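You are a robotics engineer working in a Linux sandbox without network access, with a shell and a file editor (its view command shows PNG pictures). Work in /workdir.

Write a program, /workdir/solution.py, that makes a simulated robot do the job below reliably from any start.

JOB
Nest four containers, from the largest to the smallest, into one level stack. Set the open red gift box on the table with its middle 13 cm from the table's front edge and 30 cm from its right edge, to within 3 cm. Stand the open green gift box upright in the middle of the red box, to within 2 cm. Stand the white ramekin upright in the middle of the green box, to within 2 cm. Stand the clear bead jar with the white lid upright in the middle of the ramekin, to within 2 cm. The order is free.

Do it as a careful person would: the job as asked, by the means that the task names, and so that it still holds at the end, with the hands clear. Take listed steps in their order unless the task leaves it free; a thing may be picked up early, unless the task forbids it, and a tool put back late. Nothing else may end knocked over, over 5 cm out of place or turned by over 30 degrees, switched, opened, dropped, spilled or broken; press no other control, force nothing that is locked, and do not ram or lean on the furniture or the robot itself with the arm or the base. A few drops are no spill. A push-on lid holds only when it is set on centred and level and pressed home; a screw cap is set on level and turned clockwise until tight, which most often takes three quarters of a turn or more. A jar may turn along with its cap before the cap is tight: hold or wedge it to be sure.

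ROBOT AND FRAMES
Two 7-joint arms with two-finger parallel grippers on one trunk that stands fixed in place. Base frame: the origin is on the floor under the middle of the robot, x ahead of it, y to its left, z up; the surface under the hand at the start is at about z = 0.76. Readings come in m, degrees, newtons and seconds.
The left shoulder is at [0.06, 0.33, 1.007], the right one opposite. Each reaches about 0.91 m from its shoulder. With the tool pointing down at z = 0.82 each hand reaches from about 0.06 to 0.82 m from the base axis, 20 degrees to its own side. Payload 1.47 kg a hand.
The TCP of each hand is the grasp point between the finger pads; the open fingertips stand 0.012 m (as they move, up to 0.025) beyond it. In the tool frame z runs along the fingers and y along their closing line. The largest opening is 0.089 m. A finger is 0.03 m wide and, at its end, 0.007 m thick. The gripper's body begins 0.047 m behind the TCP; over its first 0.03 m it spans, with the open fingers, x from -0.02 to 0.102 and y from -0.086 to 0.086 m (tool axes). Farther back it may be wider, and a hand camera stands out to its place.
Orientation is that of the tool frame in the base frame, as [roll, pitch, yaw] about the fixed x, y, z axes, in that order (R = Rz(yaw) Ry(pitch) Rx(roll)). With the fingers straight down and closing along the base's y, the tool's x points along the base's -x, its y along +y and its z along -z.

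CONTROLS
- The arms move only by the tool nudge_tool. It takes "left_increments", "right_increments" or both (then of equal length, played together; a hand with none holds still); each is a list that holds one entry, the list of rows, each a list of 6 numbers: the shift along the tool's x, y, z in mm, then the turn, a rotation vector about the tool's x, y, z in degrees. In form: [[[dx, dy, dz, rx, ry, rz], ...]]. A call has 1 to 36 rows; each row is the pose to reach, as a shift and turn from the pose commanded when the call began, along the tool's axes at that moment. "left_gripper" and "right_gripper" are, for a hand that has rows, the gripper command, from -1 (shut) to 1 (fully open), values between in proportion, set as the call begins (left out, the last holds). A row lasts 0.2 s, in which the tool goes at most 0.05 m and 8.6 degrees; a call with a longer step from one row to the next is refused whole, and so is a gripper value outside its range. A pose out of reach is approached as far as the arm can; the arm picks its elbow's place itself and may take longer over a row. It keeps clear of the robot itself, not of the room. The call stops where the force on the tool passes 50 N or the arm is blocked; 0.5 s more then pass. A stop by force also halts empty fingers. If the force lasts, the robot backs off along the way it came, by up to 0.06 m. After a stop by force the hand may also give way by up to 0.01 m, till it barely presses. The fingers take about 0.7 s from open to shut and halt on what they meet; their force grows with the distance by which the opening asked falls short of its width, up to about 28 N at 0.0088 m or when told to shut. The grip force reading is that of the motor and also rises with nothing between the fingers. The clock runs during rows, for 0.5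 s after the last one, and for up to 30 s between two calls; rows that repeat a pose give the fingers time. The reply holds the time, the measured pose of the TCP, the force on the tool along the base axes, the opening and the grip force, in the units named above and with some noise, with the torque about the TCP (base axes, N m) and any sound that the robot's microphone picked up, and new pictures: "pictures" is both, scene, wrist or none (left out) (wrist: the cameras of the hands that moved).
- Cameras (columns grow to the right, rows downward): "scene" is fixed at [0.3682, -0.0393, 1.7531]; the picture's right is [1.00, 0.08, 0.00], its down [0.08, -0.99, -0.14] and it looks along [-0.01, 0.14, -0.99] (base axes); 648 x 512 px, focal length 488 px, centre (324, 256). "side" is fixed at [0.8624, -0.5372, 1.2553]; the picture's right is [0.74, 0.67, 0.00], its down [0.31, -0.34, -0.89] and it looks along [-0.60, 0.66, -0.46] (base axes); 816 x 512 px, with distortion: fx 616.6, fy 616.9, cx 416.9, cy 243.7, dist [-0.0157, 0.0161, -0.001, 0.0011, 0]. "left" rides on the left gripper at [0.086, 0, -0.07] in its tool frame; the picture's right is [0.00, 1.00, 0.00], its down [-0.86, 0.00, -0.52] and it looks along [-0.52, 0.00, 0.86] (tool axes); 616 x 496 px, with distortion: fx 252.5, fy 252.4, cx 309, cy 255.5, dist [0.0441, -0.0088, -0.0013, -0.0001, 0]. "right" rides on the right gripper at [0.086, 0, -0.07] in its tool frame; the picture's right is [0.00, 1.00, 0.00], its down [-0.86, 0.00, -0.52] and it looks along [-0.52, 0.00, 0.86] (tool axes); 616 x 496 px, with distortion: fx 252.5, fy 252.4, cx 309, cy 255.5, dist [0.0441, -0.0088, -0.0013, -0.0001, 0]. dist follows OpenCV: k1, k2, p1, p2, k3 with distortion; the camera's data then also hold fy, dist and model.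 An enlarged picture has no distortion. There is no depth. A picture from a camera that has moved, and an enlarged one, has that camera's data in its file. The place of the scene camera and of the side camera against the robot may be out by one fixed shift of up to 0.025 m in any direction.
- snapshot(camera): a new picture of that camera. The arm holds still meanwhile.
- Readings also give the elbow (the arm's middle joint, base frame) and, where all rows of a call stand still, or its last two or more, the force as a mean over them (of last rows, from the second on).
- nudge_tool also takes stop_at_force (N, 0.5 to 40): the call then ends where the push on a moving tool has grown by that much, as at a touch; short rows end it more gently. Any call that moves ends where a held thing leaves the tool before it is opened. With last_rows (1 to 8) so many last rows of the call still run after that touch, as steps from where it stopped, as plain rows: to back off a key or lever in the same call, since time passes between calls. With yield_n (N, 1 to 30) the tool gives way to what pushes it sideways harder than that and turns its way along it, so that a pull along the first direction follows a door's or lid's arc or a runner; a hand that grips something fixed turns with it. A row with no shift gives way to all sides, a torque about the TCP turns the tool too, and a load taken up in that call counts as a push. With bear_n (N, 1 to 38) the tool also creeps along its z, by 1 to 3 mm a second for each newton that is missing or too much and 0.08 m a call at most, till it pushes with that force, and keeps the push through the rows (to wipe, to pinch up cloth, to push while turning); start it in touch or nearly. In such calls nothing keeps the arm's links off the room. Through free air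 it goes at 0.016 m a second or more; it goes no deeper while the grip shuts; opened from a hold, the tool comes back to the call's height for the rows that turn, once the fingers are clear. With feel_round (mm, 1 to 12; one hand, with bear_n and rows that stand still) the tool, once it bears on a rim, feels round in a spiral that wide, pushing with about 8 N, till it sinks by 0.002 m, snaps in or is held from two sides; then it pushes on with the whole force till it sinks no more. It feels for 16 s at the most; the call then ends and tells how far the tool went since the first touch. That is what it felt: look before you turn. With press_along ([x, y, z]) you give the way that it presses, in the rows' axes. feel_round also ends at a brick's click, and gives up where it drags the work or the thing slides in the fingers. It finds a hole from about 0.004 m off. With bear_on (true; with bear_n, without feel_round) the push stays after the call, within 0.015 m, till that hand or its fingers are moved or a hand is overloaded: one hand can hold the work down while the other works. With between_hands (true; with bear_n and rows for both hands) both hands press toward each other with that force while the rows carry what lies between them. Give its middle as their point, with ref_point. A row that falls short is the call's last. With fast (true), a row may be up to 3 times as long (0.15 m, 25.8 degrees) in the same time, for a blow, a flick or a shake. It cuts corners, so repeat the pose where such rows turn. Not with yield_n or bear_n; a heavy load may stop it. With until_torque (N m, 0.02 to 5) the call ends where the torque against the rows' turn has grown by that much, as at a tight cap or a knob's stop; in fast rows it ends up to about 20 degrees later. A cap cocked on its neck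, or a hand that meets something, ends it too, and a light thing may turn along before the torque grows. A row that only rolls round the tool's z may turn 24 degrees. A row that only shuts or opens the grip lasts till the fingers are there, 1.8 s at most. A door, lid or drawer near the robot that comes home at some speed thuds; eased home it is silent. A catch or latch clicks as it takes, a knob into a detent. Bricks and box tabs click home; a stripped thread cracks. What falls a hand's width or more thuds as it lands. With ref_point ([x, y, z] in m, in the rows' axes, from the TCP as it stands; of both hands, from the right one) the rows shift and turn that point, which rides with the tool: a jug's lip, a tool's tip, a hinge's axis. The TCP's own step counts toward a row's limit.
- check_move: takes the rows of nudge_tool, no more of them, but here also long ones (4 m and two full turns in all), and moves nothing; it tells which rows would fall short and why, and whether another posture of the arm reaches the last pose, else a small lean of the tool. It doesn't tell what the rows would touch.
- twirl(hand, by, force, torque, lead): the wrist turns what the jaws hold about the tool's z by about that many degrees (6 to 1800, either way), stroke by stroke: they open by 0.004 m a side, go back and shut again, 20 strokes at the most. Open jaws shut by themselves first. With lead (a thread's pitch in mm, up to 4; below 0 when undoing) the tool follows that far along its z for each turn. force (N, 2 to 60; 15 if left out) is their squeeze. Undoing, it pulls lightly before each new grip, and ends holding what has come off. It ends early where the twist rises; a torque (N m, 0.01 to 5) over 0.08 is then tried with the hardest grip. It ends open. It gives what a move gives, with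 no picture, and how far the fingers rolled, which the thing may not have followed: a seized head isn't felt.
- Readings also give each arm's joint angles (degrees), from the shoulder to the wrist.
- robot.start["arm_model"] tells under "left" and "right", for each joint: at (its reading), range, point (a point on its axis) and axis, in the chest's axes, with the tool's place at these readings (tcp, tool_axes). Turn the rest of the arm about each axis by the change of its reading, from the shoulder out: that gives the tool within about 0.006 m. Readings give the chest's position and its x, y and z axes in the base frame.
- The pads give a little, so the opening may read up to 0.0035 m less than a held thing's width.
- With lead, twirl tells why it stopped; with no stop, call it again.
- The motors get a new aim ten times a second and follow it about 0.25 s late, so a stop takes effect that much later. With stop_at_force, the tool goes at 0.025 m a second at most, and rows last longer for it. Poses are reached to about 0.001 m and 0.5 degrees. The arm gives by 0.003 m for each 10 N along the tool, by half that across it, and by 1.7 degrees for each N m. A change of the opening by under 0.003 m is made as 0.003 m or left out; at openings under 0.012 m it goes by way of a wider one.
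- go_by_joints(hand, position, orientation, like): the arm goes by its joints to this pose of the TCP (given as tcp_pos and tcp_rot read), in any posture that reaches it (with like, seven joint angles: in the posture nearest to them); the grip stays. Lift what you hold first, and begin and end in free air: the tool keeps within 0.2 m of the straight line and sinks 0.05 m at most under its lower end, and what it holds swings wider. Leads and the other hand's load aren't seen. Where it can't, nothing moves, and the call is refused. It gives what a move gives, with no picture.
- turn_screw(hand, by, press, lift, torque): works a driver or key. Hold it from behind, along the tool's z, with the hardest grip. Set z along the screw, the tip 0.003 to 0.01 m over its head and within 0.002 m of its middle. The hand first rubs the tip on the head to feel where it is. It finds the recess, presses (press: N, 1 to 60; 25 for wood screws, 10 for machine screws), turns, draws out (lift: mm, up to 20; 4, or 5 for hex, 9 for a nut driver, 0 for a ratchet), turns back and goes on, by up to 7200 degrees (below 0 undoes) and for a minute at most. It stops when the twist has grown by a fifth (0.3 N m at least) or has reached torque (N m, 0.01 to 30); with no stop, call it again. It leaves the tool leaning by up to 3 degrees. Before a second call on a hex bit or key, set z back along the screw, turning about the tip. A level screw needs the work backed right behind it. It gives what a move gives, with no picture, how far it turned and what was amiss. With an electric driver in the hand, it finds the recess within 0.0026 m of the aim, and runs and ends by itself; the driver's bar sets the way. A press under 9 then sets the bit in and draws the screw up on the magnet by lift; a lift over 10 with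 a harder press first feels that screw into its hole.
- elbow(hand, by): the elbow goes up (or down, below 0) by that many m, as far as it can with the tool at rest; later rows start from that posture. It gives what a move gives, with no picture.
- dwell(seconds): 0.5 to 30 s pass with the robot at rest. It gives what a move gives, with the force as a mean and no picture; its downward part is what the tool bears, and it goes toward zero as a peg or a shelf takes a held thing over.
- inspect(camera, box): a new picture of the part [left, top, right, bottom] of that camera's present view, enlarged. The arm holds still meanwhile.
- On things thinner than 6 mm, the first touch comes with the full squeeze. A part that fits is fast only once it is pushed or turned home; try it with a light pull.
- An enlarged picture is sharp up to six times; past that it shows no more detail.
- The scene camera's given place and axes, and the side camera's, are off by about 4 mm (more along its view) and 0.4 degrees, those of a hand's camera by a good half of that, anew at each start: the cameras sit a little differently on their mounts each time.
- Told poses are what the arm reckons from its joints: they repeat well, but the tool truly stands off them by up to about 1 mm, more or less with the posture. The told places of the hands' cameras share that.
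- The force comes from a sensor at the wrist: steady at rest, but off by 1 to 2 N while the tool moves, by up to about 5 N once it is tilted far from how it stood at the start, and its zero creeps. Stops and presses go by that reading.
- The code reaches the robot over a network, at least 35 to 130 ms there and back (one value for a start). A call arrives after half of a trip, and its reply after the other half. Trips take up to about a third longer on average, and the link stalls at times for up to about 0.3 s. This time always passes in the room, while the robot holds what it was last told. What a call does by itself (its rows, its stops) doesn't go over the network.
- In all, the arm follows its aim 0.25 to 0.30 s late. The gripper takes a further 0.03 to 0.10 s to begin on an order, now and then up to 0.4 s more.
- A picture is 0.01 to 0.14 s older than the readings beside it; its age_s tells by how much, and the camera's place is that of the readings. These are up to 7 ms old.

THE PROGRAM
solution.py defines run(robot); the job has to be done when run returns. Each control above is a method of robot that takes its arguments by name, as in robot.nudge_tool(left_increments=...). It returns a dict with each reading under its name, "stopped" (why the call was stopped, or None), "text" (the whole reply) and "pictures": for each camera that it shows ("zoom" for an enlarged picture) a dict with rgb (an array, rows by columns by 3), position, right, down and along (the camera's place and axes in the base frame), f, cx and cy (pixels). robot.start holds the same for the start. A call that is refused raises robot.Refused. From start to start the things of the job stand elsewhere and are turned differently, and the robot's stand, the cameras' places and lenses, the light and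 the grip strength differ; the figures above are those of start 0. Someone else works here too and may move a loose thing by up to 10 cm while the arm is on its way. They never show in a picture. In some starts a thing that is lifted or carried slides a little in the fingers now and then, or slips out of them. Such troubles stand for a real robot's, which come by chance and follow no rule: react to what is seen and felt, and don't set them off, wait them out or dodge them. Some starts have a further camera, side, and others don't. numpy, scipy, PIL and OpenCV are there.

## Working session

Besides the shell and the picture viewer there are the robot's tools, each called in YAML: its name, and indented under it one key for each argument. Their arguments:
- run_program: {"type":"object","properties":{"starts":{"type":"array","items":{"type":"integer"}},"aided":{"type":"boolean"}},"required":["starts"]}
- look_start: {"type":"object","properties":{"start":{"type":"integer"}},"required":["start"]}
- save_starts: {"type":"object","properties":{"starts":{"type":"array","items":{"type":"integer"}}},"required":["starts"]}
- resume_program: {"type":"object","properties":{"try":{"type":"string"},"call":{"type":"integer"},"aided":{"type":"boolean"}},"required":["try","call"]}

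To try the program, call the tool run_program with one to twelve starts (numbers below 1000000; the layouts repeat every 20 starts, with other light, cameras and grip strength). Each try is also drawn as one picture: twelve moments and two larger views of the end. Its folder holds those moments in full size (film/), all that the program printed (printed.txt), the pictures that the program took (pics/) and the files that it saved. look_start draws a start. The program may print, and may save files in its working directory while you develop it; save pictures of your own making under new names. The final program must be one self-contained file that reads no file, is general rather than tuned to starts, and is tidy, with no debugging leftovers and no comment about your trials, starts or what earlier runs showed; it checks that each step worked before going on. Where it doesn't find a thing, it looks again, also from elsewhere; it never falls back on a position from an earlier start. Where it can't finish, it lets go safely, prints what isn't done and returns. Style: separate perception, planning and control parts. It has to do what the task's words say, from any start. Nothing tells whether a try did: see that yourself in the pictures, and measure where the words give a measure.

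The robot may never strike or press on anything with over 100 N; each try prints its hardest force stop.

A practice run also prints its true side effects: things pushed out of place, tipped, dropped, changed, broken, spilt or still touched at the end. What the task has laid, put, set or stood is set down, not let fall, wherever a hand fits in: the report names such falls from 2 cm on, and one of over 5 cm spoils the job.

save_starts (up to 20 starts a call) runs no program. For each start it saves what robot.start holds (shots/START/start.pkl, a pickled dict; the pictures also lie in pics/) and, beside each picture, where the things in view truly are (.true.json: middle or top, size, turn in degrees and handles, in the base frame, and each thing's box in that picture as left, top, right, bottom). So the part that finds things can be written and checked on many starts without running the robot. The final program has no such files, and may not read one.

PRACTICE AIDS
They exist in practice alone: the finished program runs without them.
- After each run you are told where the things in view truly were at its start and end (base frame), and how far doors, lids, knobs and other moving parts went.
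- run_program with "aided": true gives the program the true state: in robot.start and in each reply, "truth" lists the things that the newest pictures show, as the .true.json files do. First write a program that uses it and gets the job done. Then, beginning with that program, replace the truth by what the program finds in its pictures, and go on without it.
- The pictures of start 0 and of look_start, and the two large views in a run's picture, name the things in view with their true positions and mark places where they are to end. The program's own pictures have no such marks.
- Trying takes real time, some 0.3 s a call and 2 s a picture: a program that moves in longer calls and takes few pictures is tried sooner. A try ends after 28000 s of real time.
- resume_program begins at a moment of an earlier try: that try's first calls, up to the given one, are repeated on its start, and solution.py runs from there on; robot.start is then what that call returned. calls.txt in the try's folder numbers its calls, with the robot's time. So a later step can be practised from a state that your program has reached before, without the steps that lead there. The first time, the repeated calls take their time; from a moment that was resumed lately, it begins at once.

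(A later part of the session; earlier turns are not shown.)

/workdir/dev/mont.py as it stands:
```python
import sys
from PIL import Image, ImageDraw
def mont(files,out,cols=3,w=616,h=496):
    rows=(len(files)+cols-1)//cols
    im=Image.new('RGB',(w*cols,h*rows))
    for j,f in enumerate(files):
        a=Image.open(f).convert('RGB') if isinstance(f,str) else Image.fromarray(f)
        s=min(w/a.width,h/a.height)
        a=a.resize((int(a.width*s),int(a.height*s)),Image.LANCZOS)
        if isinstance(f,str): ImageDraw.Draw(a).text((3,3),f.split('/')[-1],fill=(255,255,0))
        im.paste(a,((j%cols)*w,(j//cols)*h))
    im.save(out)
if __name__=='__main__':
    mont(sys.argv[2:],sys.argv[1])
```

View /tmp/a.png

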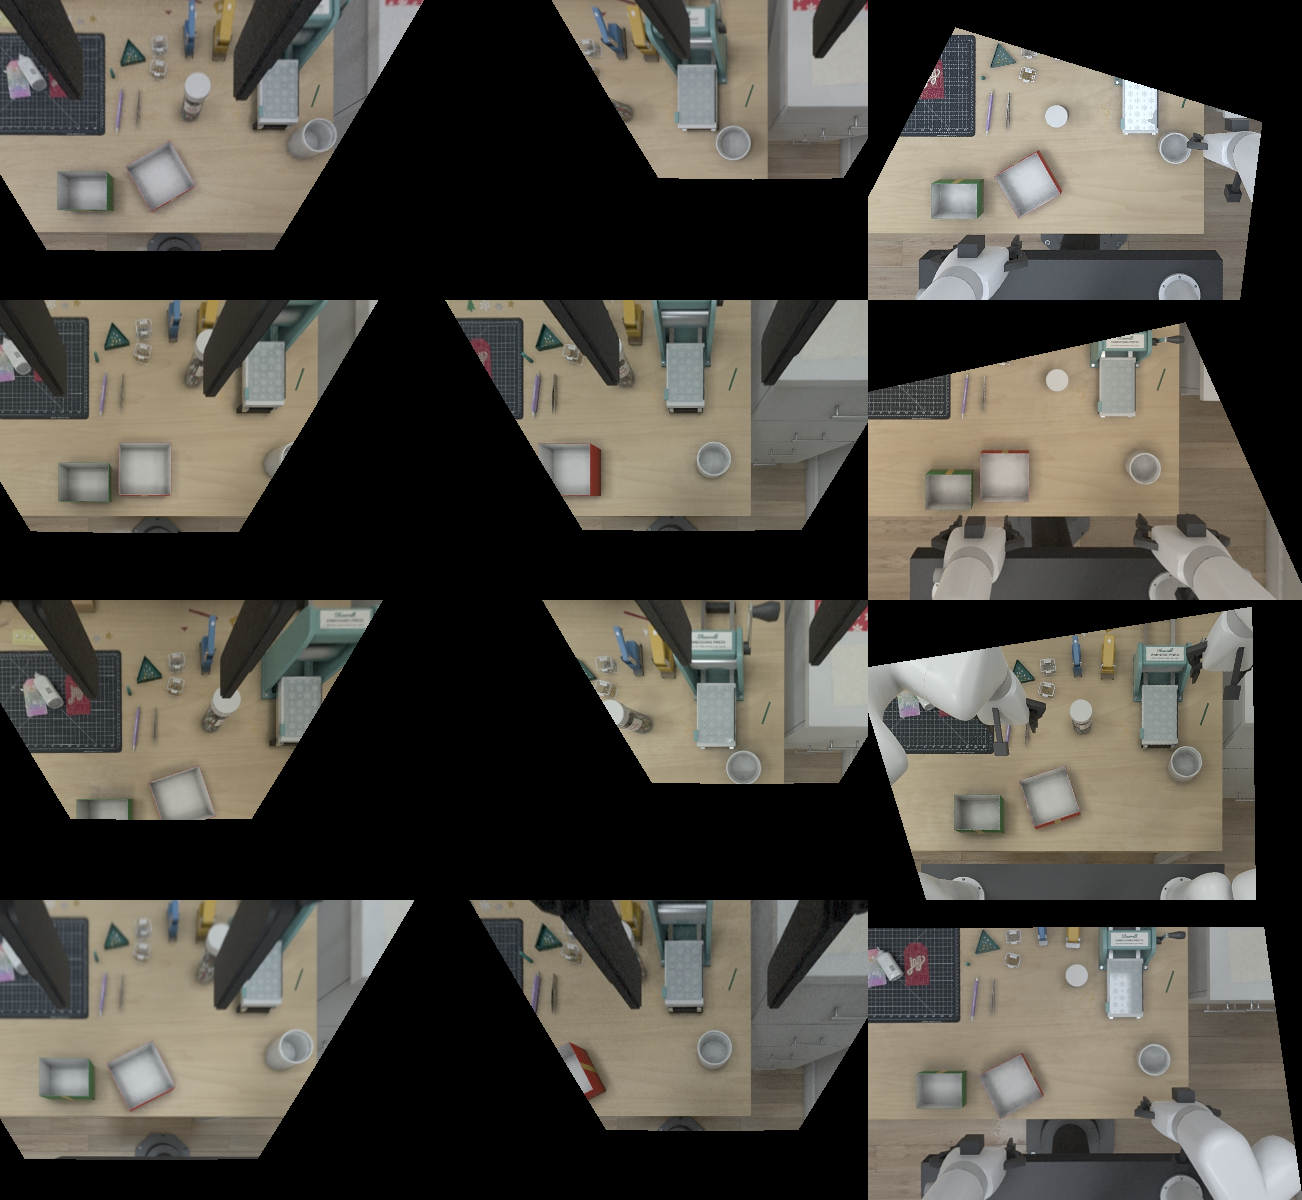

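```bash
cd /workdir; ls; ls src dev runs; cat src/p0_head.py
```

```text
dev
pics
runs
shots
solution.py
src
start0
dev:
base.py
calib.py
common.py
mont.py
t1.py
t2.py
t3.py
t4.py
t5.py
t6.py
t7.py

runs:
002_start0
003_start0
003_start8
004_start11
004_start4
004_start8

src:
p0_head.py
p1_perc.py
"""Nest a red box, a green box, a ramekin and a bead jar into one stack.

The file has four parts: the shapes of the things and of the hand, perception
(outline search and edge fitting in the pictures), planning (grasps, goals and
carrying heights) and control (arm moves and the checked steps of the job).
Lengths are in metres, poses are 4 x 4 matrices in the base frame, and a thing's
own frame sits in the middle of its underside with z up.
"""
import cv2
import numpy as np
from scipy import ndimage
from scipy.spatial.transform import Rotation

TABLE_Z = 0.76
FROM_FRONT, FROM_RIGHT = 0.13, 0.30
UP = np.array([0.0, 0.0, 1.0])


# ---------------------------------------------------------------------------
# Geometry and shapes
# ---------------------------------------------------------------------------

def unit(v):
    return v / np.maximum(np.linalg.norm(v, axis=-1, keepdims=True), 1e-12)


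def turn(axis, degrees):
    return Rotation.from_euler(axis, degrees, degrees=True).as_matrix()


def make_pose(position, rotation=np.eye(3)):
    pose = np.eye(4)
    pose[:3, :3], pose[:3, 3] = rotation, position
    return pose


def upright(x, y, z, yaw=0.0):
    return make_pose([x, y, z], turn("z", yaw))


def shifted(pose, shift):
    return make_pose(pose[:3, 3] + shift, pose[:3, :3])


def inverse(pose):
    return make_pose(-pose[:3, :3].T @ pose[:3, 3], pose[:3, :3].T)


def transform(pose, points):
    return np.asarray(points) @ pose[:3, :3].T + pose[:3, 3]


def yaw_of(pose):
    return np.degrees(np.arctan2(pose[1, 0], pose[0, 0]))


def tilt_of(pose):
    return np.degrees(np.arccos(np.clip(pose[2, 2], -1, 1)))


def wrap(degrees, period=360.0):
    return (degrees + period / 2) % period - period / 2


def apart(a, b):
    """Level distance between two poses."""
    return float(np.linalg.norm(a[:2, 3] - b[:2, 3]))


def compass(count):
    """Level unit vectors, evenly spread."""
    angles = np.arange(count) * 2 * np.pi / count
    return np.stack([np.cos(angles), np.sin(angles), np.zeros(count)], 1)


class Solid:
    """A convex body given by its faces; the first face is its top."""

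    def __init__(self, normals, offsets):
        self.normals, self.offsets = np.asarray(normals, float), np.asarray(offsets, float)

    @classmethod
    def block(cls, low, high):
        axes = np.eye(3)[::-1]
        return cls(np.vstack([axes, -axes]), np.r_[high[::-1], -np.array(low[::-1])])

    @classmethod
    def drum(cls, radius, height):
        return cls(np.vstack([UP, -UP, compass(16)]), np.r_[height, 0, [radius] * 16])

    def at(self, pose, margin=0.0):
        normals = self.normals @ pose[:3, :3].T
        return Solid(normals, self.offsets + normals @ pose[:3, 3] + margin)

    def distance(self, points):
        return (points @ self.normals.T - self.offsets).max(-1)

    def hides(self, points, eye):
        """Which points it hides from the eye; what lies within it shows through its top."""
        room = self.offsets - points @ self.normals.T
        rate = (eye - points) @ self.normals.T
        crossing = room / np.where(np.abs(rate) < 1e-9, 1e-9, rate)
        leaving = np.where(rate > -1e-9, crossing, np.inf)
        entering = np.where(rate > -1e-9, -np.inf, crossing).max(1)
        met = np.maximum(entering, 0) < np.minimum(leaving.min(1), 1)
        return met & ~((entering <= 0) & (leaving.argmin(1) == 0))


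class Box:
    """An open card box, white inside; x runs along its longer side."""

    wall, floor = 0.003, 0.004
    lining = 0.0008          # from the outer face to where the rim turns from colour to white
    round = False

    def __init__(self, name, length, width, height, channel):
        self.name, self.height = name, height
        self.half = np.array([length, width]) / 2
        self.radius = float(np.linalg.norm(self.half))
        self.period = 90.0 if length == width else 180.0
        self.solid = Solid.block([*-self.half, 0], [*self.half, height])
        self.tint = np.eye(3)[2] - np.eye(3)[channel]
        self.paint = np.eye(3)[channel] - np.eye(3)[1 - channel]
        self.sharp = (1 - np.eye(3)[channel]) / 2

    def rim(self, per_side):
        """Points, tangents and outward normals of the line where the rim turns white."""
        half = np.r_[self.half - self.lining, 0]
        along = np.linspace(-0.92, 0.92, per_side)[:, None]
        parts = []
        for out in compass(4).round():
            tangent = np.cross(UP, out)
            points = out * half + along * tangent * half + UP * self.height
            parts.append([points, np.tile(tangent, (per_side, 1)), np.tile(out, (per_side, 1))])
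        return [np.vstack(part) for part in zip(*parts)]

    def rings(self):
        points, _, outward = self.rim(10)
        return [(points, outward, 0)]

    def edges(self, eye):
        """Visible edge points, their tangents, outward directions and kinds, in its own frame."""
        points, tangents, outward = self.rim(36)
        return points, tangents, outward, np.zeros(len(points), int)


class Round:
    """A round thing, outlined by rounded rings: (radius, height, roundness) of each."""

    round = True
    period = 360.0
    paint = None

    def __init__(self, name, radius, height, top, bottom, tint, hollow=False, floor=0.0):
        self.name, self.radius, self.height, self.floor = name, radius, height, floor
        self.top, self.bottom, self.hollow = top, bottom, hollow
        self.solid = Solid.drum(radius, height)
        self.tint = np.array(tint, float)

    def rings(self):
        """Level outlines, and whether each shows on the far (-1) or near (1) side."""
        out = compass(32)
        return [(out * (radius + bend) + UP * z, out, side)
                for (radius, z, bend), side in ((self.top, -1), (self.bottom, 1))]

    def edges(self, eye):
        """Visible edge points, their tangents, outward directions and kinds, in its own frame."""
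        out = compass(96)
        tangents = np.cross(UP, out)
        flank = unit(out * (self.top[1] - self.bottom[1])
                     - UP * (self.top[0] + self.top[2] - self.bottom[0] - self.bottom[2]))
        parts = []
        for ring, sign in ((self.top, 1), (self.bottom, 1), (self.top, -1))[:2 + self.hollow]:
            centres = out * ring[0] + UP * ring[1]
            sight = unit(eye - centres)
            normal = unit(np.cross(tangents, sight))
            facing = (flank * sight).sum(1)
            if sign < 0:
                shown = facing > 0.05
            else:
                shown = facing > 0.05 if ring is self.bottom else facing < -0.02
            points = centres + sign * ring[2] * normal
            parts.append([points[shown], tangents[shown], normal[shown],
                          np.full(shown.sum(), 1 if sign > 0 else 2)])
        return [np.concatenate(part) for part in zip(*parts)]


class OpenFingers:
    """The outline of the fully open fingers as the hand camera sees it, in the tool frame."""

    height, tint, sharp, paint = 0.0, -np.ones(3) / 3, -np.ones(3) / 3, np.zeros(3)
    round = False
    # One finger's outer edge, its tip, and the end and back of its pad: from, to, outward.
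    lines = [((0.016, 0.0512, 0.0075), (0.016, 0.0512, -0.004), (0, 1, 0)),
             ((0.016, 0.0472, 0.0091), (0.016, 0.0502, 0.0091), (0, 0, 1)),
             ((0.010, 0.0450, 0.0114), (-0.011, 0.0450, 0.0114), (0, -1, 0)),
             ((-0.0157, 0.0450, 0.007), (-0.0157, 0.0450, -0.020), (0, -1, 0))]

    def edges(self, eye):
        parts = []
        for mirror in np.array([[1, 1, 1], [1, -1, 1]]):
            for start, end, out in np.array(self.lines) * mirror:
                parts.append([np.linspace(start, end, 14), np.tile(unit(end - start), (14, 1)),
                              np.tile(out, (14, 1)), np.zeros(14, int)])
        return [np.concatenate(part) for part in zip(*parts)]


RED = Box("red box", 0.140, 0.140, 0.042, channel=0)
GREEN = Box("green box", 0.130, 0.100, 0.052, channel=1)
RAMEKIN = Round("ramekin", 0.045, 0.046, top=(0.0427, 0.0450, 0.0023), bottom=(0.0388, 0.0034, 0.004),
                tint=(-1, 0, 1), hollow=True, floor=0.008)
JAR = Round("bead jar", 0.031, 0.084, top=(0.0295, 0.0832, 0.001), bottom=(0.0303, 0.0728, 0.0005),
            tint=(-0.5, 0, 1))
THINGS = (RED, GREEN, RAMEKIN, JAR)


def fingertip(width):
    """How far the fingertips stand beyond the TCP at this opening."""
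    return 0.0235 - 0.0115 * (width / 0.089) ** 2.5


def hand_blocks(width):
    """The fingers, their links and the palm, as (low, high) corners in the tool frame."""
    tip, gap = fingertip(width), width / 2
    blocks = [([-0.025, -0.06, -0.12], [0.025, 0.06, -0.047])]
    for reach, thick, near, far in ((0.016, 0.007, 0, 0.017), (0.016, 0.0125, 0.017, 0.040),
                                    (0.018, 0.016, 0.040, 0.050), (0.018, 0.027, 0.050, 0.059),
                                    (0.018, 0.042, 0.059, 0.075)):
        blocks.append(([-reach, gap, tip - far], [reach, gap + thick, tip - near]))
        blocks.append(([-reach, -gap - thick, tip - far], [reach, -gap, tip - near]))
    return blocks
```

```bash
cd /workdir; cat src/p1_perc.py; cat dev/common.py
```

```text
# ---------------------------------------------------------------------------
# Perception
# ---------------------------------------------------------------------------

class View:
    """One picture with its camera; a hand camera's view also knows the hand that is in it."""

    def __init__(self, picture, tool=None, width=None, mount=np.eye(4)):
        self.rgb = np.asarray(picture["rgb"], np.float32)
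        self.log = np.log(cv2.GaussianBlur(self.rgb, (0, 0), 0.7) + 12)
        self.eye = np.asarray(picture["position"], float)
        self.axes = unit(np.array([picture[k] for k in ("right", "down", "along")], float))
        self.focal = np.array([picture["f"], picture.get("fy", picture["f"])], float)
        self.centre = np.array([picture["cx"], picture["cy"]], float) - 0.5
        self.dist = np.r_[np.asarray(picture.get("dist", []), float), np.zeros(5)][:5]
        self.size = np.array(self.rgb.shape[1::-1])
        self.tool = tool
        self.free = np.ones(self.rgb.shape[:2], np.float32)
        if tool is not None:
            correction = tool @ mount @ inverse(tool)
            self.eye, self.axes = transform(correction, self.eye), self.axes @ correction[:3, :3].T
            for low, high in hand_blocks(width):
                corners = np.array(np.meshgrid(*zip(np.array(low) - 0.002, np.array(high) + 0.002)))
                corners = corners.reshape(3, -1).T
                corners[:, 2] = np.maximum(corners[:, 2], -0.056)
                pixels = self.project(transform(tool, corners))[0]
                cv2.fillConvexPoly(self.free, cv2.convexHull(pixels.round().astype(np.int32)), 0.0)

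    def project(self, points):
        """Pixels of the points, and whether each lies in the picture."""
        local = (np.asarray(points) - self.eye) @ self.axes.T
        depth = np.maximum(local[..., 2], 1e-3)
        x, y = local[..., 0] / depth, local[..., 1] / depth
        r2 = np.minimum(x * x + y * y, 3.0)
        k1, k2, p1, p2, k3 = self.dist
        gain = 1 + r2 * (k1 + r2 * (k2 + r2 * k3))
        bent = np.stack([x * gain + 2 * p1 * x * y + p2 * (r2 + 2 * x * x),
                         y * gain + 2 * p2 * x * y + p1 * (r2 + 2 * y * y)], -1)
        pixels = np.clip(bent * self.focal + self.centre, -5000, 5000)
        inside = (local[..., 2] > 0.01) & (r2 < 3.0) & ((pixels > 3) & (pixels < self.size - 4)).all(-1)
        return pixels, inside

    @staticmethod
    def read(image, pixels):
        """The image's values at a two-dimensional array of pixels."""
        return cv2.remap(image, pixels.astype(np.float32), None, cv2.INTER_LINEAR,
                         borderMode=cv2.BORDER_REPLICATE)

    def look_up(self, points):
        """Log colours at a two-dimensional array of points, and whether each is in sight."""
        pixels, inside = self.project(points)
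        return self.read(self.log, pixels), inside & (self.read(self.free, pixels) > 0.99)


def level_grid(low, high, cell, z):
    xs, ys = np.arange(low[0], high[0], cell), np.arange(low[1], high[1], cell)
    return np.stack(np.meshgrid(xs, ys, [z], indexing="ij"), -1)[:, :, 0]


def search(view, thing, base_z, low=(0.05, -0.7), high=(0.95, 0.7), count=3):
    """Poses at which the outline of the upright thing best matches the view."""
    cell, sectors = 0.003, 24
    pad = int(thing.radius / cell) + 2
    layers = []
    for points, outward, side in thing.rings():
        grid = level_grid(np.array(low) - pad * cell, np.array(high) + pad * cell, cell,
                          base_z + points[0, 2])
        colour, seen = view.look_up(grid)
        seen = ndimage.binary_erosion(seen)
        tint = cv2.GaussianBlur((colour @ thing.tint).astype(np.float32), (0, 0), 0.7)
        slope = np.stack(np.gradient(tint), -1)
        steep = np.linalg.norm(slope, axis=-1) + 1e-6
        maps = []
        for out in compass(sectors)[:, :2]:
            match = np.clip(steep / 0.06, 0, 1) * np.clip((-(slope @ out) / steep - 0.75) / 0.15, 0, 1)
            shown = seen & (side * ((view.eye[:2] - grid[..., :2]) @ out) >= 0)
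            maps.append(((match * shown).astype(np.float32), shown.astype(np.float32)))
        layers.append((points, outward, maps))
    rows, columns = np.array(grid.shape[:2]) - 2 * pad
    best, best_yaw = np.zeros((2, rows, columns), np.float32)
    for yaw in [0.0] if thing.round else np.arange(0, thing.period, 4.0):
        total, shown = np.zeros((2, rows, columns), np.float32)
        rotation = turn("z", yaw)
        for points, outward, maps in layers:
            for point, out in zip(points @ rotation.T, outward @ rotation.T):
                i, j = pad + np.round(point[:2] / cell).astype(int)
                match, seen = maps[int(round(np.arctan2(out[1], out[0]) / (2 * np.pi) * sectors)) % sectors]
                total += match[i:i + rows, j:j + columns]
                shown += seen[i:i + rows, j:j + columns]
        score = total / np.maximum(shown, 0.75 * len(layers[0][0]))
        best_yaw[score > best] = yaw
        best = np.maximum(best, score)
    peaks = np.argwhere((best == ndimage.maximum_filter(best, 9)) & (best > 0.35))
    peaks = sorted(peaks, key=lambda peak: -best[tuple(peak)])[:count]
    return [upright(*grid[i + pad, j + pad, :2], base_z, best_yaw[i, j]) for i, j in peaks]


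class Fit:
    """A thing's pose as fitted to one view, with the share of its outline that bears it out."""

    def __init__(self, pose, support=0.0, shown=0.0, colour=0.0):
        self.pose, self.support, self.shown, self.colour = pose, support, shown, colour

    @property
    def merit(self):
        return self.support * min(1.0, self.shown / 0.6) ** 0.5


def edge_samples(view, thing, pose, blockers):
    """The thing's visible edge points with their pixels, image normals and pixels per metre."""
    points, tangents, outward, kinds = thing.edges(transform(inverse(pose), view.eye))
    whole = max(len(points), 1)
    points, tangents, outward = transform(pose, points), tangents @ pose[:3, :3].T, outward @ pose[:3, :3].T
    pixels, keep = view.project(points)
    if keep.any():
        keep &= view.read(view.free, pixels[None])[0] > 0.99
    for solid in blockers:
        keep &= ~solid.hides(points, view.eye)
    points, pixels, tangents, outward = points[keep], pixels[keep], tangents[keep], outward[keep]
    along = unit(view.project(points + 1e-4 * tangents)[0] - pixels)
    normals = along[:, ::-1] * [1, -1]
    scale = ((view.project(points + 1e-4 * outward)[0] - pixels) * normals).sum(1) / 1e-4
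    return points, pixels, normals * np.sign(scale)[:, None], kinds[keep], keep.sum() / whole


def edge_offsets(view, thing, pixels, normals, kinds, reach, by_tint):
    """For each sample, how far along its normal the nearest strong edge lies, and its strength."""
    steps = np.arange(-np.ceil(reach.max()) - 3, np.ceil(reach.max()) + 3.01, 0.5)
    line = pixels[:, None] + steps[None, :, None] * normals[:, None]
    side = (normals[:, ::-1] * [1, -1])[:, None]
    profile = sum(view.read(view.rgb, line + k * side) for k in (-1.5, 0, 1.5)) / 3
    level = ndimage.uniform_filter1d(profile.mean(-1), 17, axis=1)[..., None] + 20
    slope = ndimage.gaussian_filter1d(profile, 1.6, axis=1, order=1) * 2 / level
    paling = -ndimage.gaussian_filter1d(np.log(profile + 12) @ thing.tint, 2.6, axis=1, order=1) * 2
    if thing.round:
        contrast = np.linalg.norm(slope, axis=-1) / np.sqrt(3)
        outline = np.maximum(paling, 0) * 2 + contrast * 0.3 if by_tint else contrast + np.maximum(paling, 0) * 0.7
        response = np.where(kinds[:, None] == 1, outline, slope.mean(-1))
    else:
        response = paling * 1.5 if by_tint else -slope @ thing.sharp
    response = response * (view.read(view.free, line) > 0.5)
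    inner = response[:, 1:-1]
    peak = (inner >= response[:, :-2]) & (inner > response[:, 2:])
    nearness = np.clip(1 - 0.5 * (steps[1:-1] / reach[:, None]) ** 2, 0, 1) * (np.abs(steps[1:-1]) <= reach[:, None])
    rating = np.sqrt(np.maximum(inner, 0)) * peak * nearness
    index = rating.argmax(1)
    row = np.arange(len(index))
    before, at, after = response[row, index], response[row, index + 1], response[row, index + 2]
    offsets = steps[index + 1] + 0.25 * (before - after) / np.minimum(before - 2 * at + after, -1e-9)
    found = rating[row, index] > 0
    return np.where(found, offsets, 0), np.where(found, at, 0)


def fit(view, thing, start, spread, blockers=(), reach=0.008):
    """Fit the thing's edges to the view. Spread tells how far it may be from the start:
    along x, y and z, then about them in degrees."""
    pose = start.copy()
    stiffness = np.diag(1 / np.r_[spread[:3], np.radians(spread[3:])] ** 2)
    moved = np.zeros(6)
    passes = [(r, True) for r in (reach, reach * 0.6) if r > 0.003] + [(0.003, False), (0.002, False), (0.0015, False)]
    for span, by_tint in passes:
        points, pixels, normals, kinds, shown = edge_samples(view, thing, pose, blockers)
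        if len(points) < 12:
            return Fit(start)
        zoom = view.focal[0] / ((points - view.eye) @ view.axes[2])
        window = np.clip(span * zoom, 2.5, 30)
        offsets, strength = edge_offsets(view, thing, pixels, normals, kinds, window, by_tint)
        middle = transform(pose, UP * thing.height)
        by_shift = np.stack([((view.project(points + 1e-4 * axis)[0] - pixels) * normals).sum(1) / 1e-4
                             for axis in np.eye(3)], 1)
        jacobian = np.hstack([by_shift, np.cross(points - middle, by_shift)])
        trust = np.clip((strength - 0.01) / 0.04, 0, 1) * 1.5
        step = np.zeros(6)
        for softness in (1.0, 0.6, 0.4, 0.3, 0.2, 0.2):
            weight = trust / (1 + ((offsets - jacobian @ step) / np.maximum(softness * window, 0.6)) ** 2) ** 2
            step = np.linalg.solve(jacobian.T @ (jacobian * weight[:, None]) + stiffness,
                                   jacobian.T @ (weight * offsets) - stiffness @ moved)
        moved += step
        rotation = Rotation.from_rotvec(step[3:]).as_matrix()
        pose = make_pose(middle + step[:3] + rotation @ (pose[:3, 3] - middle), rotation @ pose[:3, :3])
    close = np.abs(offsets - jacobian @ step) < np.maximum(1.0, 0.0006 * zoom)
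    support = float((close * np.clip((strength - 0.01) / 0.02, 0, 1)).mean())
    inside, outside = (view.read(view.log, (pixels + k * normals)[None])[0] for k in (-3.5, 2.0))
    colour = float(np.mean((outside - inside) @ (-thing.tint if thing.round else thing.paint)))
    return Fit(pose, support, shown, colour)


def camera_mount(picture, tool):
    """How the hand camera sits off its told place (tool frame), from a picture of the open fingers."""
    view = View(picture)
    fits = [fit(view, OpenFingers(), shifted(tool, view.axes[2] * depth), [0.004, 0.004, 0.004, 0.05, 0.05, 0.05])
            for depth in (-0.004, 0.0, 0.004)]
    best = max(fits, key=lambda found: found.support)
    return (inverse(best.pose) @ tool if best.support > 0.55 else None), best.support

import pickle,json,glob,sys,os,time
import numpy as np, cv2
sys.path.insert(0,'/workdir/dev')
from mont import mont
def load_src(parts=None):
    g={}
    src=''.join(open(f).read() for f in sorted(glob.glob('/workdir/src/p*.py')))
    exec(compile(src,'solution','exec'),g)
    return type('S',(),{k:(staticmethod(v) if callable(v) and not isinstance(v,type) else v) for k,v in g.items() if not k.startswith('__')}),g
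S,G=load_src()
from scipy.spatial.transform import Rotation as Rot
def toolpose(r,h): return S.make_pose(r[h+'_tcp_pos'],Rot.from_euler('xyz',r[h+'_tcp_rot'],degrees=True).as_matrix())
def truth_of(things):
    T={}
    for t in things:
        if 'centre' in t and 'size' in t:
            n=t['name']
            if n=='gift box': n='red box' if t['size'][1]>0.12 else 'green box'
            if n in ('red box','green box','ramekin','bead jar'):
                T[n]=S.upright(t['centre'][0],t['centre'][1],t['foot_top_z'][0],t['yaw'])
    return T
def start(i):
    s=pickle.load(open(f'/workdir/shots/{i}/start.pkl','rb'))
    th=sum([json.load(open(f))['things'] for f in glob.glob(f'/workdir/shots/{i}/pics/*.true.json')],[])
    V={c:(S.View(p,toolpose(s,c),s[c+'_width'],S.camera_mount(p,toolpose(s,c))[0]) if c in('left','right') else S.View(p)) for c,p in s['pictures'].items()}
    return s,V,truth_of(th)
def overlay(v,items,z=1,blockers=()):
    im=np.ascontiguousarray(v.rgb.astype(np.uint8)); im[(v.free<0.5)&(cv2.dilate(v.free,np.ones((3,3)))>0.5)]=(255,0,255)
    im=cv2.resize(im,None,fx=z,fy=z,interpolation=cv2.INTER_CUBIC)
    for th,pose in items:
        pts,pix,n,k,sh=S.edge_samples(v,th,pose,blockers)
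        for p,kk in zip(pix,k):
            cv2.circle(im,tuple(np.round(((p+0.5)*z-0.5)*16).astype(int)),12,[(0,255,255),(0,0,255),(255,0,0)][kk],-1,cv2.LINE_AA,4)
    return im
NM={'red':S.RED,'green':S.GREEN,'ramekin':S.RAMEKIN,'bead jar':S.JAR}
def dataset(run):
    out=[]; M={}
    for tag,h,st,r in pickle.load(open(f'/workdir/runs/{run}/log.pkl','rb')):
        p=r['pictures'][h]
        if h!='scene' and h not in M: M[h]=S.camera_mount(p,toolpose(st,h))[0]
        v=S.View(p,toolpose(st,h),st[h+'_width'],M[h]) if h!='scene' else S.View(p)
        out.append((tag,v,truth_of(r['truth'])))
    return out
def crop(v,items,blockers=(),z=2):
    o=overlay(v,items,z,blockers)
    pix=np.vstack([S.edge_samples(v,th,p,())[1] for th,p in items])*z; lo=np.maximum(pix.min(0)-40,0).astype(int); hi=(pix.max(0)+40).astype(int)
    return o[lo[1]:hi[1],lo[0]:hi[0]]
```

```bash
cd /workdir; cat solution.py; cat dev/base.py; cat dev/t2.py dev/t3.py dev/mont.py
```

```text
import numpy as np, pickle
from scipy.spatial.transform import Rotation as Rot
def pose(r,h):
    return np.array(r[h+'_tcp_pos']), Rot.from_euler('xyz',r[h+'_tcp_rot'],degrees=True).as_matrix()
def down(yaw,lean=0):
    return Rot.from_euler('z',yaw,degrees=True).as_matrix()@Rot.from_euler('y',-lean,degrees=True).as_matrix()@np.diag([-1.,1,-1])
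class B:
    def __init__(s,robot):
        s.robot=robot; s.r=robot.start; s.log=[]
    def rows(s,h,p,R,step=0.04,turn=7.5):
        p0,R0=pose(s.r,h)
        d=R0.T@(np.array(p)-p0); rv=Rot.from_matrix(R0.T@R).as_rotvec(degrees=True)
        n=int(max(1,np.ceil(np.linalg.norm(d)/step),np.ceil(np.linalg.norm(rv)/turn)))
        return [list(map(float,np.r_[d*1000*k/n,rv*k/n])) for k in range(1,n+1)]
    def go(s,h,p,R,grip=None,step=0.04,hold=0,**kw):
        rows=s.rows(h,p,R,step); rows+= [rows[-1]]*hold
        a={h+'_increments':[rows]}
        if grip is not None: a[h+'_gripper']=grip
        s.r=s.robot.nudge_tool(**a,**kw)
        p1,R1=pose(s.r,h)
        print('go',h,np.round(p,4),'err',np.round((p1-p)*1000,1),np.round(Rot.from_matrix(R1@R.T).as_rotvec(degrees=True),2),'t',s.r['time'],'stop',(s.r['stopped'] or '')[:70],'w',s.r[h+'_width'],s.r[h+'_grip_force'],'F',s.r[h+'_wrist_force'],s.r[h+'_wrist_torque'])
        return s.r
    def grip(s,h,g,n=4):
        s.r=s.robot.nudge_tool(**{h+'_increments':[[[0]*6]*n],h+'_gripper':g})
        print('grip',h,g,'w',s.r[h+'_width'],s.r[h+'_grip_force'],'F',s.r[h+'_wrist_force'],s.r[h+'_wrist_torque'],s.r[h+'_tcp_pos'],s.r['stopped'])
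    def snap(s,cam,tag):
        r=s.robot.snapshot(camera=cam); s.log.append((tag,r)); return r
    def zoom(s,cam,box,tag):
        r=s.robot.inspect(camera=cam,box=box); s.log.append((tag,r)); return r
    def save(s):
        pickle.dump(s.log,open('log.pkl','wb'))
def truth(r):
    T={}
    for t in r['truth']:
        if 'centre' in t and 'size' in t:
            n=t['name']
            if n=='gift box': n='red' if t['size'][1]>0.12 else 'green'
            T[n]=t
    return T
def show(r,n):
    t=truth(r).get(n); print('   TRUE',n,t and (t['centre'],t['yaw'],t['tilt'],t['foot_top_z']))
def Rz(a): return Rot.from_euler('z',a,degrees=True).as_matrix()
def wrap(a,p=360): return (a+p/2)%p-p/2
def run(robot):
    b=B(robot); T=truth(robot.start); psi={'left':0,'right':0}
    strip=[t for t in robot.start['truth'] if t['name']=='table front strip'][0]['top']
    goal=np.array([strip[0]-0.135+0.13,strip[1]-0.9+0.3,0])
    def look(h,tag,n=None):
        r=robot.snapshot(camera=h); b.log.append((tag,h,{k:v for k,v in b.r.items() if k not in('pictures','truth')},r)); T.update(truth(r))
        if n: show(r,n)
    def go(h,p,y,**kw):
        while abs(y-psi[h])>150:
            psi[h]+=np.sign(y-psi[h])*100; b.go(h,pose(b.r,h)[0],down(psi[h]))
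        psi[h]=y; return b.go(h,np.array(p),down(y),**kw)
    go('left',[0.33,0.22,1.08],0); look('left','survey'); go('right',[0.33,-0.25,1.08],0); look('right','survey'); look('scene','survey')
    go('right',[0.33,-0.42,1.05],0)
    def job(h,n,off,y0,zg,g0,g1,dst,y1,zrim,zfloor):
        # off: grip point relative to the thing's middle at pick
        for k in range(3):
            c=np.array(T[n]['centre']); c[2]=0
            go(h,c+off+[0,0,zg+0.10],y0,grip=g0); look(h,n+' look',n)
            c=np.array(T[n]['centre']); c[2]=0
            go(h,c+off+[0,0,zg+0.05],y0); look(h,n+' pre',n)
            if np.linalg.norm(np.array(T[n]['centre'])[:2]-c[:2])>0.003: continue
            go(h,c+off+[0,0,zg],y0,stop_at_force=6); look(h,n+' at',n)
            if np.linalg.norm(np.array(T[n]['centre'])[:2]-c[:2])>0.003: go(h,c+off+[0,0,zg+0.1],y0); continue
            break
        b.grip(h,-1); look(h,n+' grip',n)
        go(h,c+off+[0,0,zg+0.02],y0,hold=1); look(h,n+' lift',n)
        zc=zg+max(0.02,zrim-0.76+0.025)
        go(h,c+off+[0,0,zc],y0,hold=1); look(h,n+' high',n)
        o1=Rz(y1-y0)@off
        go(h,(c+off+dst+o1)/2+[0,0,zc],(y0+y1)/2,step=0.02); look(h,n+' mid',n)
        go(h,dst+o1+[0,0,zc],y1,step=0.02); look(h,n+' hover',n)
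        p=pose(b.r,h)[0]; t=T[n]
        p=p+np.r_[dst[:2]-t['centre'][:2],zrim+0.006-t['foot_top_z'][0]]
        go(h,p,y1); look(h,n+' near',n)
        go(h,p+[0,0,zfloor-zrim-0.012],y1,stop_at_force=4,step=0.004); look(h,n+' down',n)
        b.grip(h,g1); look(h,n+' open',n)
        p=pose(b.r,h)[0]
        go(h,p+[0,0,0.06],y1,step=0.015); look(h,n+' off',n)
        go(h,[dst[0],dst[1],0.93],y1,grip=1); look(h,n+' check',n)
    a=wrap(T['red']['yaw']-90,90)+90
    job('left','red',Rz(a)@[0,-0.0685,0],a,0.794,-0.3,-0.6,goal,90,0.76,0.76)
    d=np.r_[T['red']['centre'][:2],0]; a=wrap(T['green']['yaw']+90,180)+90; a1=wrap(T['red']['yaw'],90)+90
    job('left','green',Rz(a)@[0,-0.0485,0],a,0.799,-0.3,-0.78,d+Rz(a1)@[0,0.004,0],a1,0.802,0.764)
    go('left',[0.33,0.40,1.05],90)
    d=np.r_[T['green']['centre'][:2],0]; a1=wrap(T['green']['yaw'],90)
    job('right','ramekin',np.array([0,0.04,0]),0,0.803,-0.25,-0.66,d+Rz(a1)@[0,-0.004,0],a1,0.816,0.768)
    d=np.r_[T['ramekin']['centre'][:2],0]
    job('right','bead jar',np.zeros(3),0,0.826,0.9,0.75,d,0,0.816,0.776)
    go('right',[0.33,-0.25,1.08],0); look('right','final'); look('scene','final')
    b.save()
import numpy as np, pickle
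from scipy.spatial.transform import Rotation as Rot
def pose(r,h):
    return np.array(r[h+'_tcp_pos']), Rot.from_euler('xyz',r[h+'_tcp_rot'],degrees=True).as_matrix()
def down(yaw,lean=0):
    return Rot.from_euler('z',yaw,degrees=True).as_matrix()@Rot.from_euler('y',-lean,degrees=True).as_matrix()@np.diag([-1.,1,-1])
class B:
    def __init__(s,robot):
        s.robot=robot; s.r=robot.start; s.log=[]
    def rows(s,h,p,R,step=0.04,turn=7.5):
        p0,R0=pose(s.r,h)
        d=R0.T@(np.array(p)-p0); rv=Rot.from_matrix(R0.T@R).as_rotvec(degrees=True)
        n=int(max(1,np.ceil(np.linalg.norm(d)/step),np.ceil(np.linalg.norm(rv)/turn)))
        return [list(map(float,np.r_[d*1000*k/n,rv*k/n])) for k in range(1,n+1)]
    def go(s,h,p,R,grip=None,step=0.04,hold=0,**kw):
        rows=s.rows(h,p,R,step); rows+= [rows[-1]]*hold
        a={h+'_increments':[rows]}
        if grip is not None: a[h+'_gripper']=grip
        s.r=s.robot.nudge_tool(**a,**kw)
        p1,R1=pose(s.r,h)
        print('go',h,np.round(p,4),'err',np.round((p1-p)*1000,1),np.round(Rot.from_matrix(R1@R.T).as_rotvec(degrees=True),2),'t',s.r['time'],'stop',(s.r['stopped'] or '')[:70],'w',s.r[h+'_width'],s.r[h+'_grip_force'],'F',s.r[h+'_wrist_force'],s.r[h+'_wrist_torque'])
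        return s.r
    def grip(s,h,g,n=4):
        s.r=s.robot.nudge_tool(**{h+'_increments':[[[0]*6]*n],h+'_gripper':g})
        print('grip',h,g,'w',s.r[h+'_width'],s.r[h+'_grip_force'],'F',s.r[h+'_wrist_force'],s.r[h+'_wrist_torque'],s.r[h+'_tcp_pos'],s.r['stopped'])
    def snap(s,cam,tag):
        r=s.robot.snapshot(camera=cam); s.log.append((tag,r)); return r
    def zoom(s,cam,box,tag):
        r=s.robot.inspect(camera=cam,box=box); s.log.append((tag,r)); return r
    def save(s):
        pickle.dump(s.log,open('log.pkl','wb'))
def truth(r):
    T={}
    for t in r['truth']:
        if 'centre' in t and 'size' in t:
            n=t['name']
            if n=='gift box': n='red' if t['size'][1]>0.12 else 'green'
            T[n]=t
    return T
def show(r,n):
    t=truth(r).get(n); print('   TRUE',n,t and (t['centre'],t['yaw'],t['tilt'],t['foot_top_z']))
from common import *
ims=[]
for i in map(int,sys.argv[1:]):
    s,V,T=start(i)
    for c in ('left','right','scene'):
        v=V[c]; line=f'{i:2d} {c:5s}'; its=[]
        for th in S.THINGS:
            t0=time.time()
            fs=[S.fit(v,th,p,[.02,.02,.002,.3,.3,10]) for p in S.search(v,th,0.76)]
            good=[f for f in fs if S.apart(f.pose,T[th.name])<0.035]; bad=[f for f in fs if f not in good]
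            g=max(good,key=lambda f:f.merit,default=None); b=max(bad,key=lambda f:f.merit,default=None)
            sh=S.edge_samples(v,th,T[th.name],())[-1]
            if g:
                e=(g.pose-T[th.name])[:3,3]*1000
                line+=f' | {e[0]:4.0f}{e[1]:4.0f} m{g.merit:.2f} c{g.colour:5.2f}'
            else: line+=f' | none (shown {sh:.1f})    '
            line+=f' X{b.merit:.2f},{b.colour:5.2f}' if b and b.merit>0.45 else ' '*11
        print(line)
print(time.time()-t0)
from common import *
D=dataset(sys.argv[1]); ims={}
for tag,v,T in D:
    n=tag.rsplit(' ',1)[0]
    if n not in NM: continue
    th=NM[n]; k=S.THINGS.index(th); its=[]; line=f'{tag:15s}'
    for t in [th]+([S.THINGS[k-1]] if k and tag.split()[-1] in('hover','near','down','check','off') else []):
        if t.name not in T: continue
        bl=[o.solid.at(T[o.name],0.002) for o in S.THINGS if o is not t and o.name in T]
        f=S.fit(v,t,T[t.name],[.01,.01,.01,3,3,5],bl,reach=0.005); its.append((t,f.pose))
        Rt=v.tool[:3,:3]
        e=Rt.T@(S.transform(f.pose,S.UP*t.height)-S.transform(T[t.name],S.UP*t.height))*1000; r=Rt.T@Rot.from_matrix(f.pose[:3,:3]@T[t.name][:3,:3].T).as_rotvec(degrees=True)
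        line+=' | '+''.join(f'{x:5.1f}' for x in e)+' '+''.join(f'{x:5.1f}' for x in r)+f' s{f.support:.2f} v{f.shown:.2f} c{f.colour:.2f}'
    print(line); ims[tag]=crop(v,its)
mont([ims[k] for k in sys.argv[2:]],'/tmp/a.png',3,620,500)
import sys
from PIL import Image, ImageDraw
def mont(files,out,cols=3,w=616,h=496):
    rows=(len(files)+cols-1)//cols
    im=Image.new('RGB',(w*cols,h*rows))
    for j,f in enumerate(files):
        a=Image.open(f).convert('RGB') if isinstance(f,str) else Image.fromarray(f)
        s=min(w/a.width,h/a.height)
        a=a.resize((int(a.width*s),int(a.height*s)),Image.LANCZOS)
        if isinstance(f,str): ImageDraw.Draw(a).text((3,3),f.split('/')[-1],fill=(255,255,0))
        im.paste(a,((j%cols)*w,(j//cols)*h))
    im.save(out)
if __name__=='__main__':
    mont(sys.argv[2:],sys.argv[1])
```

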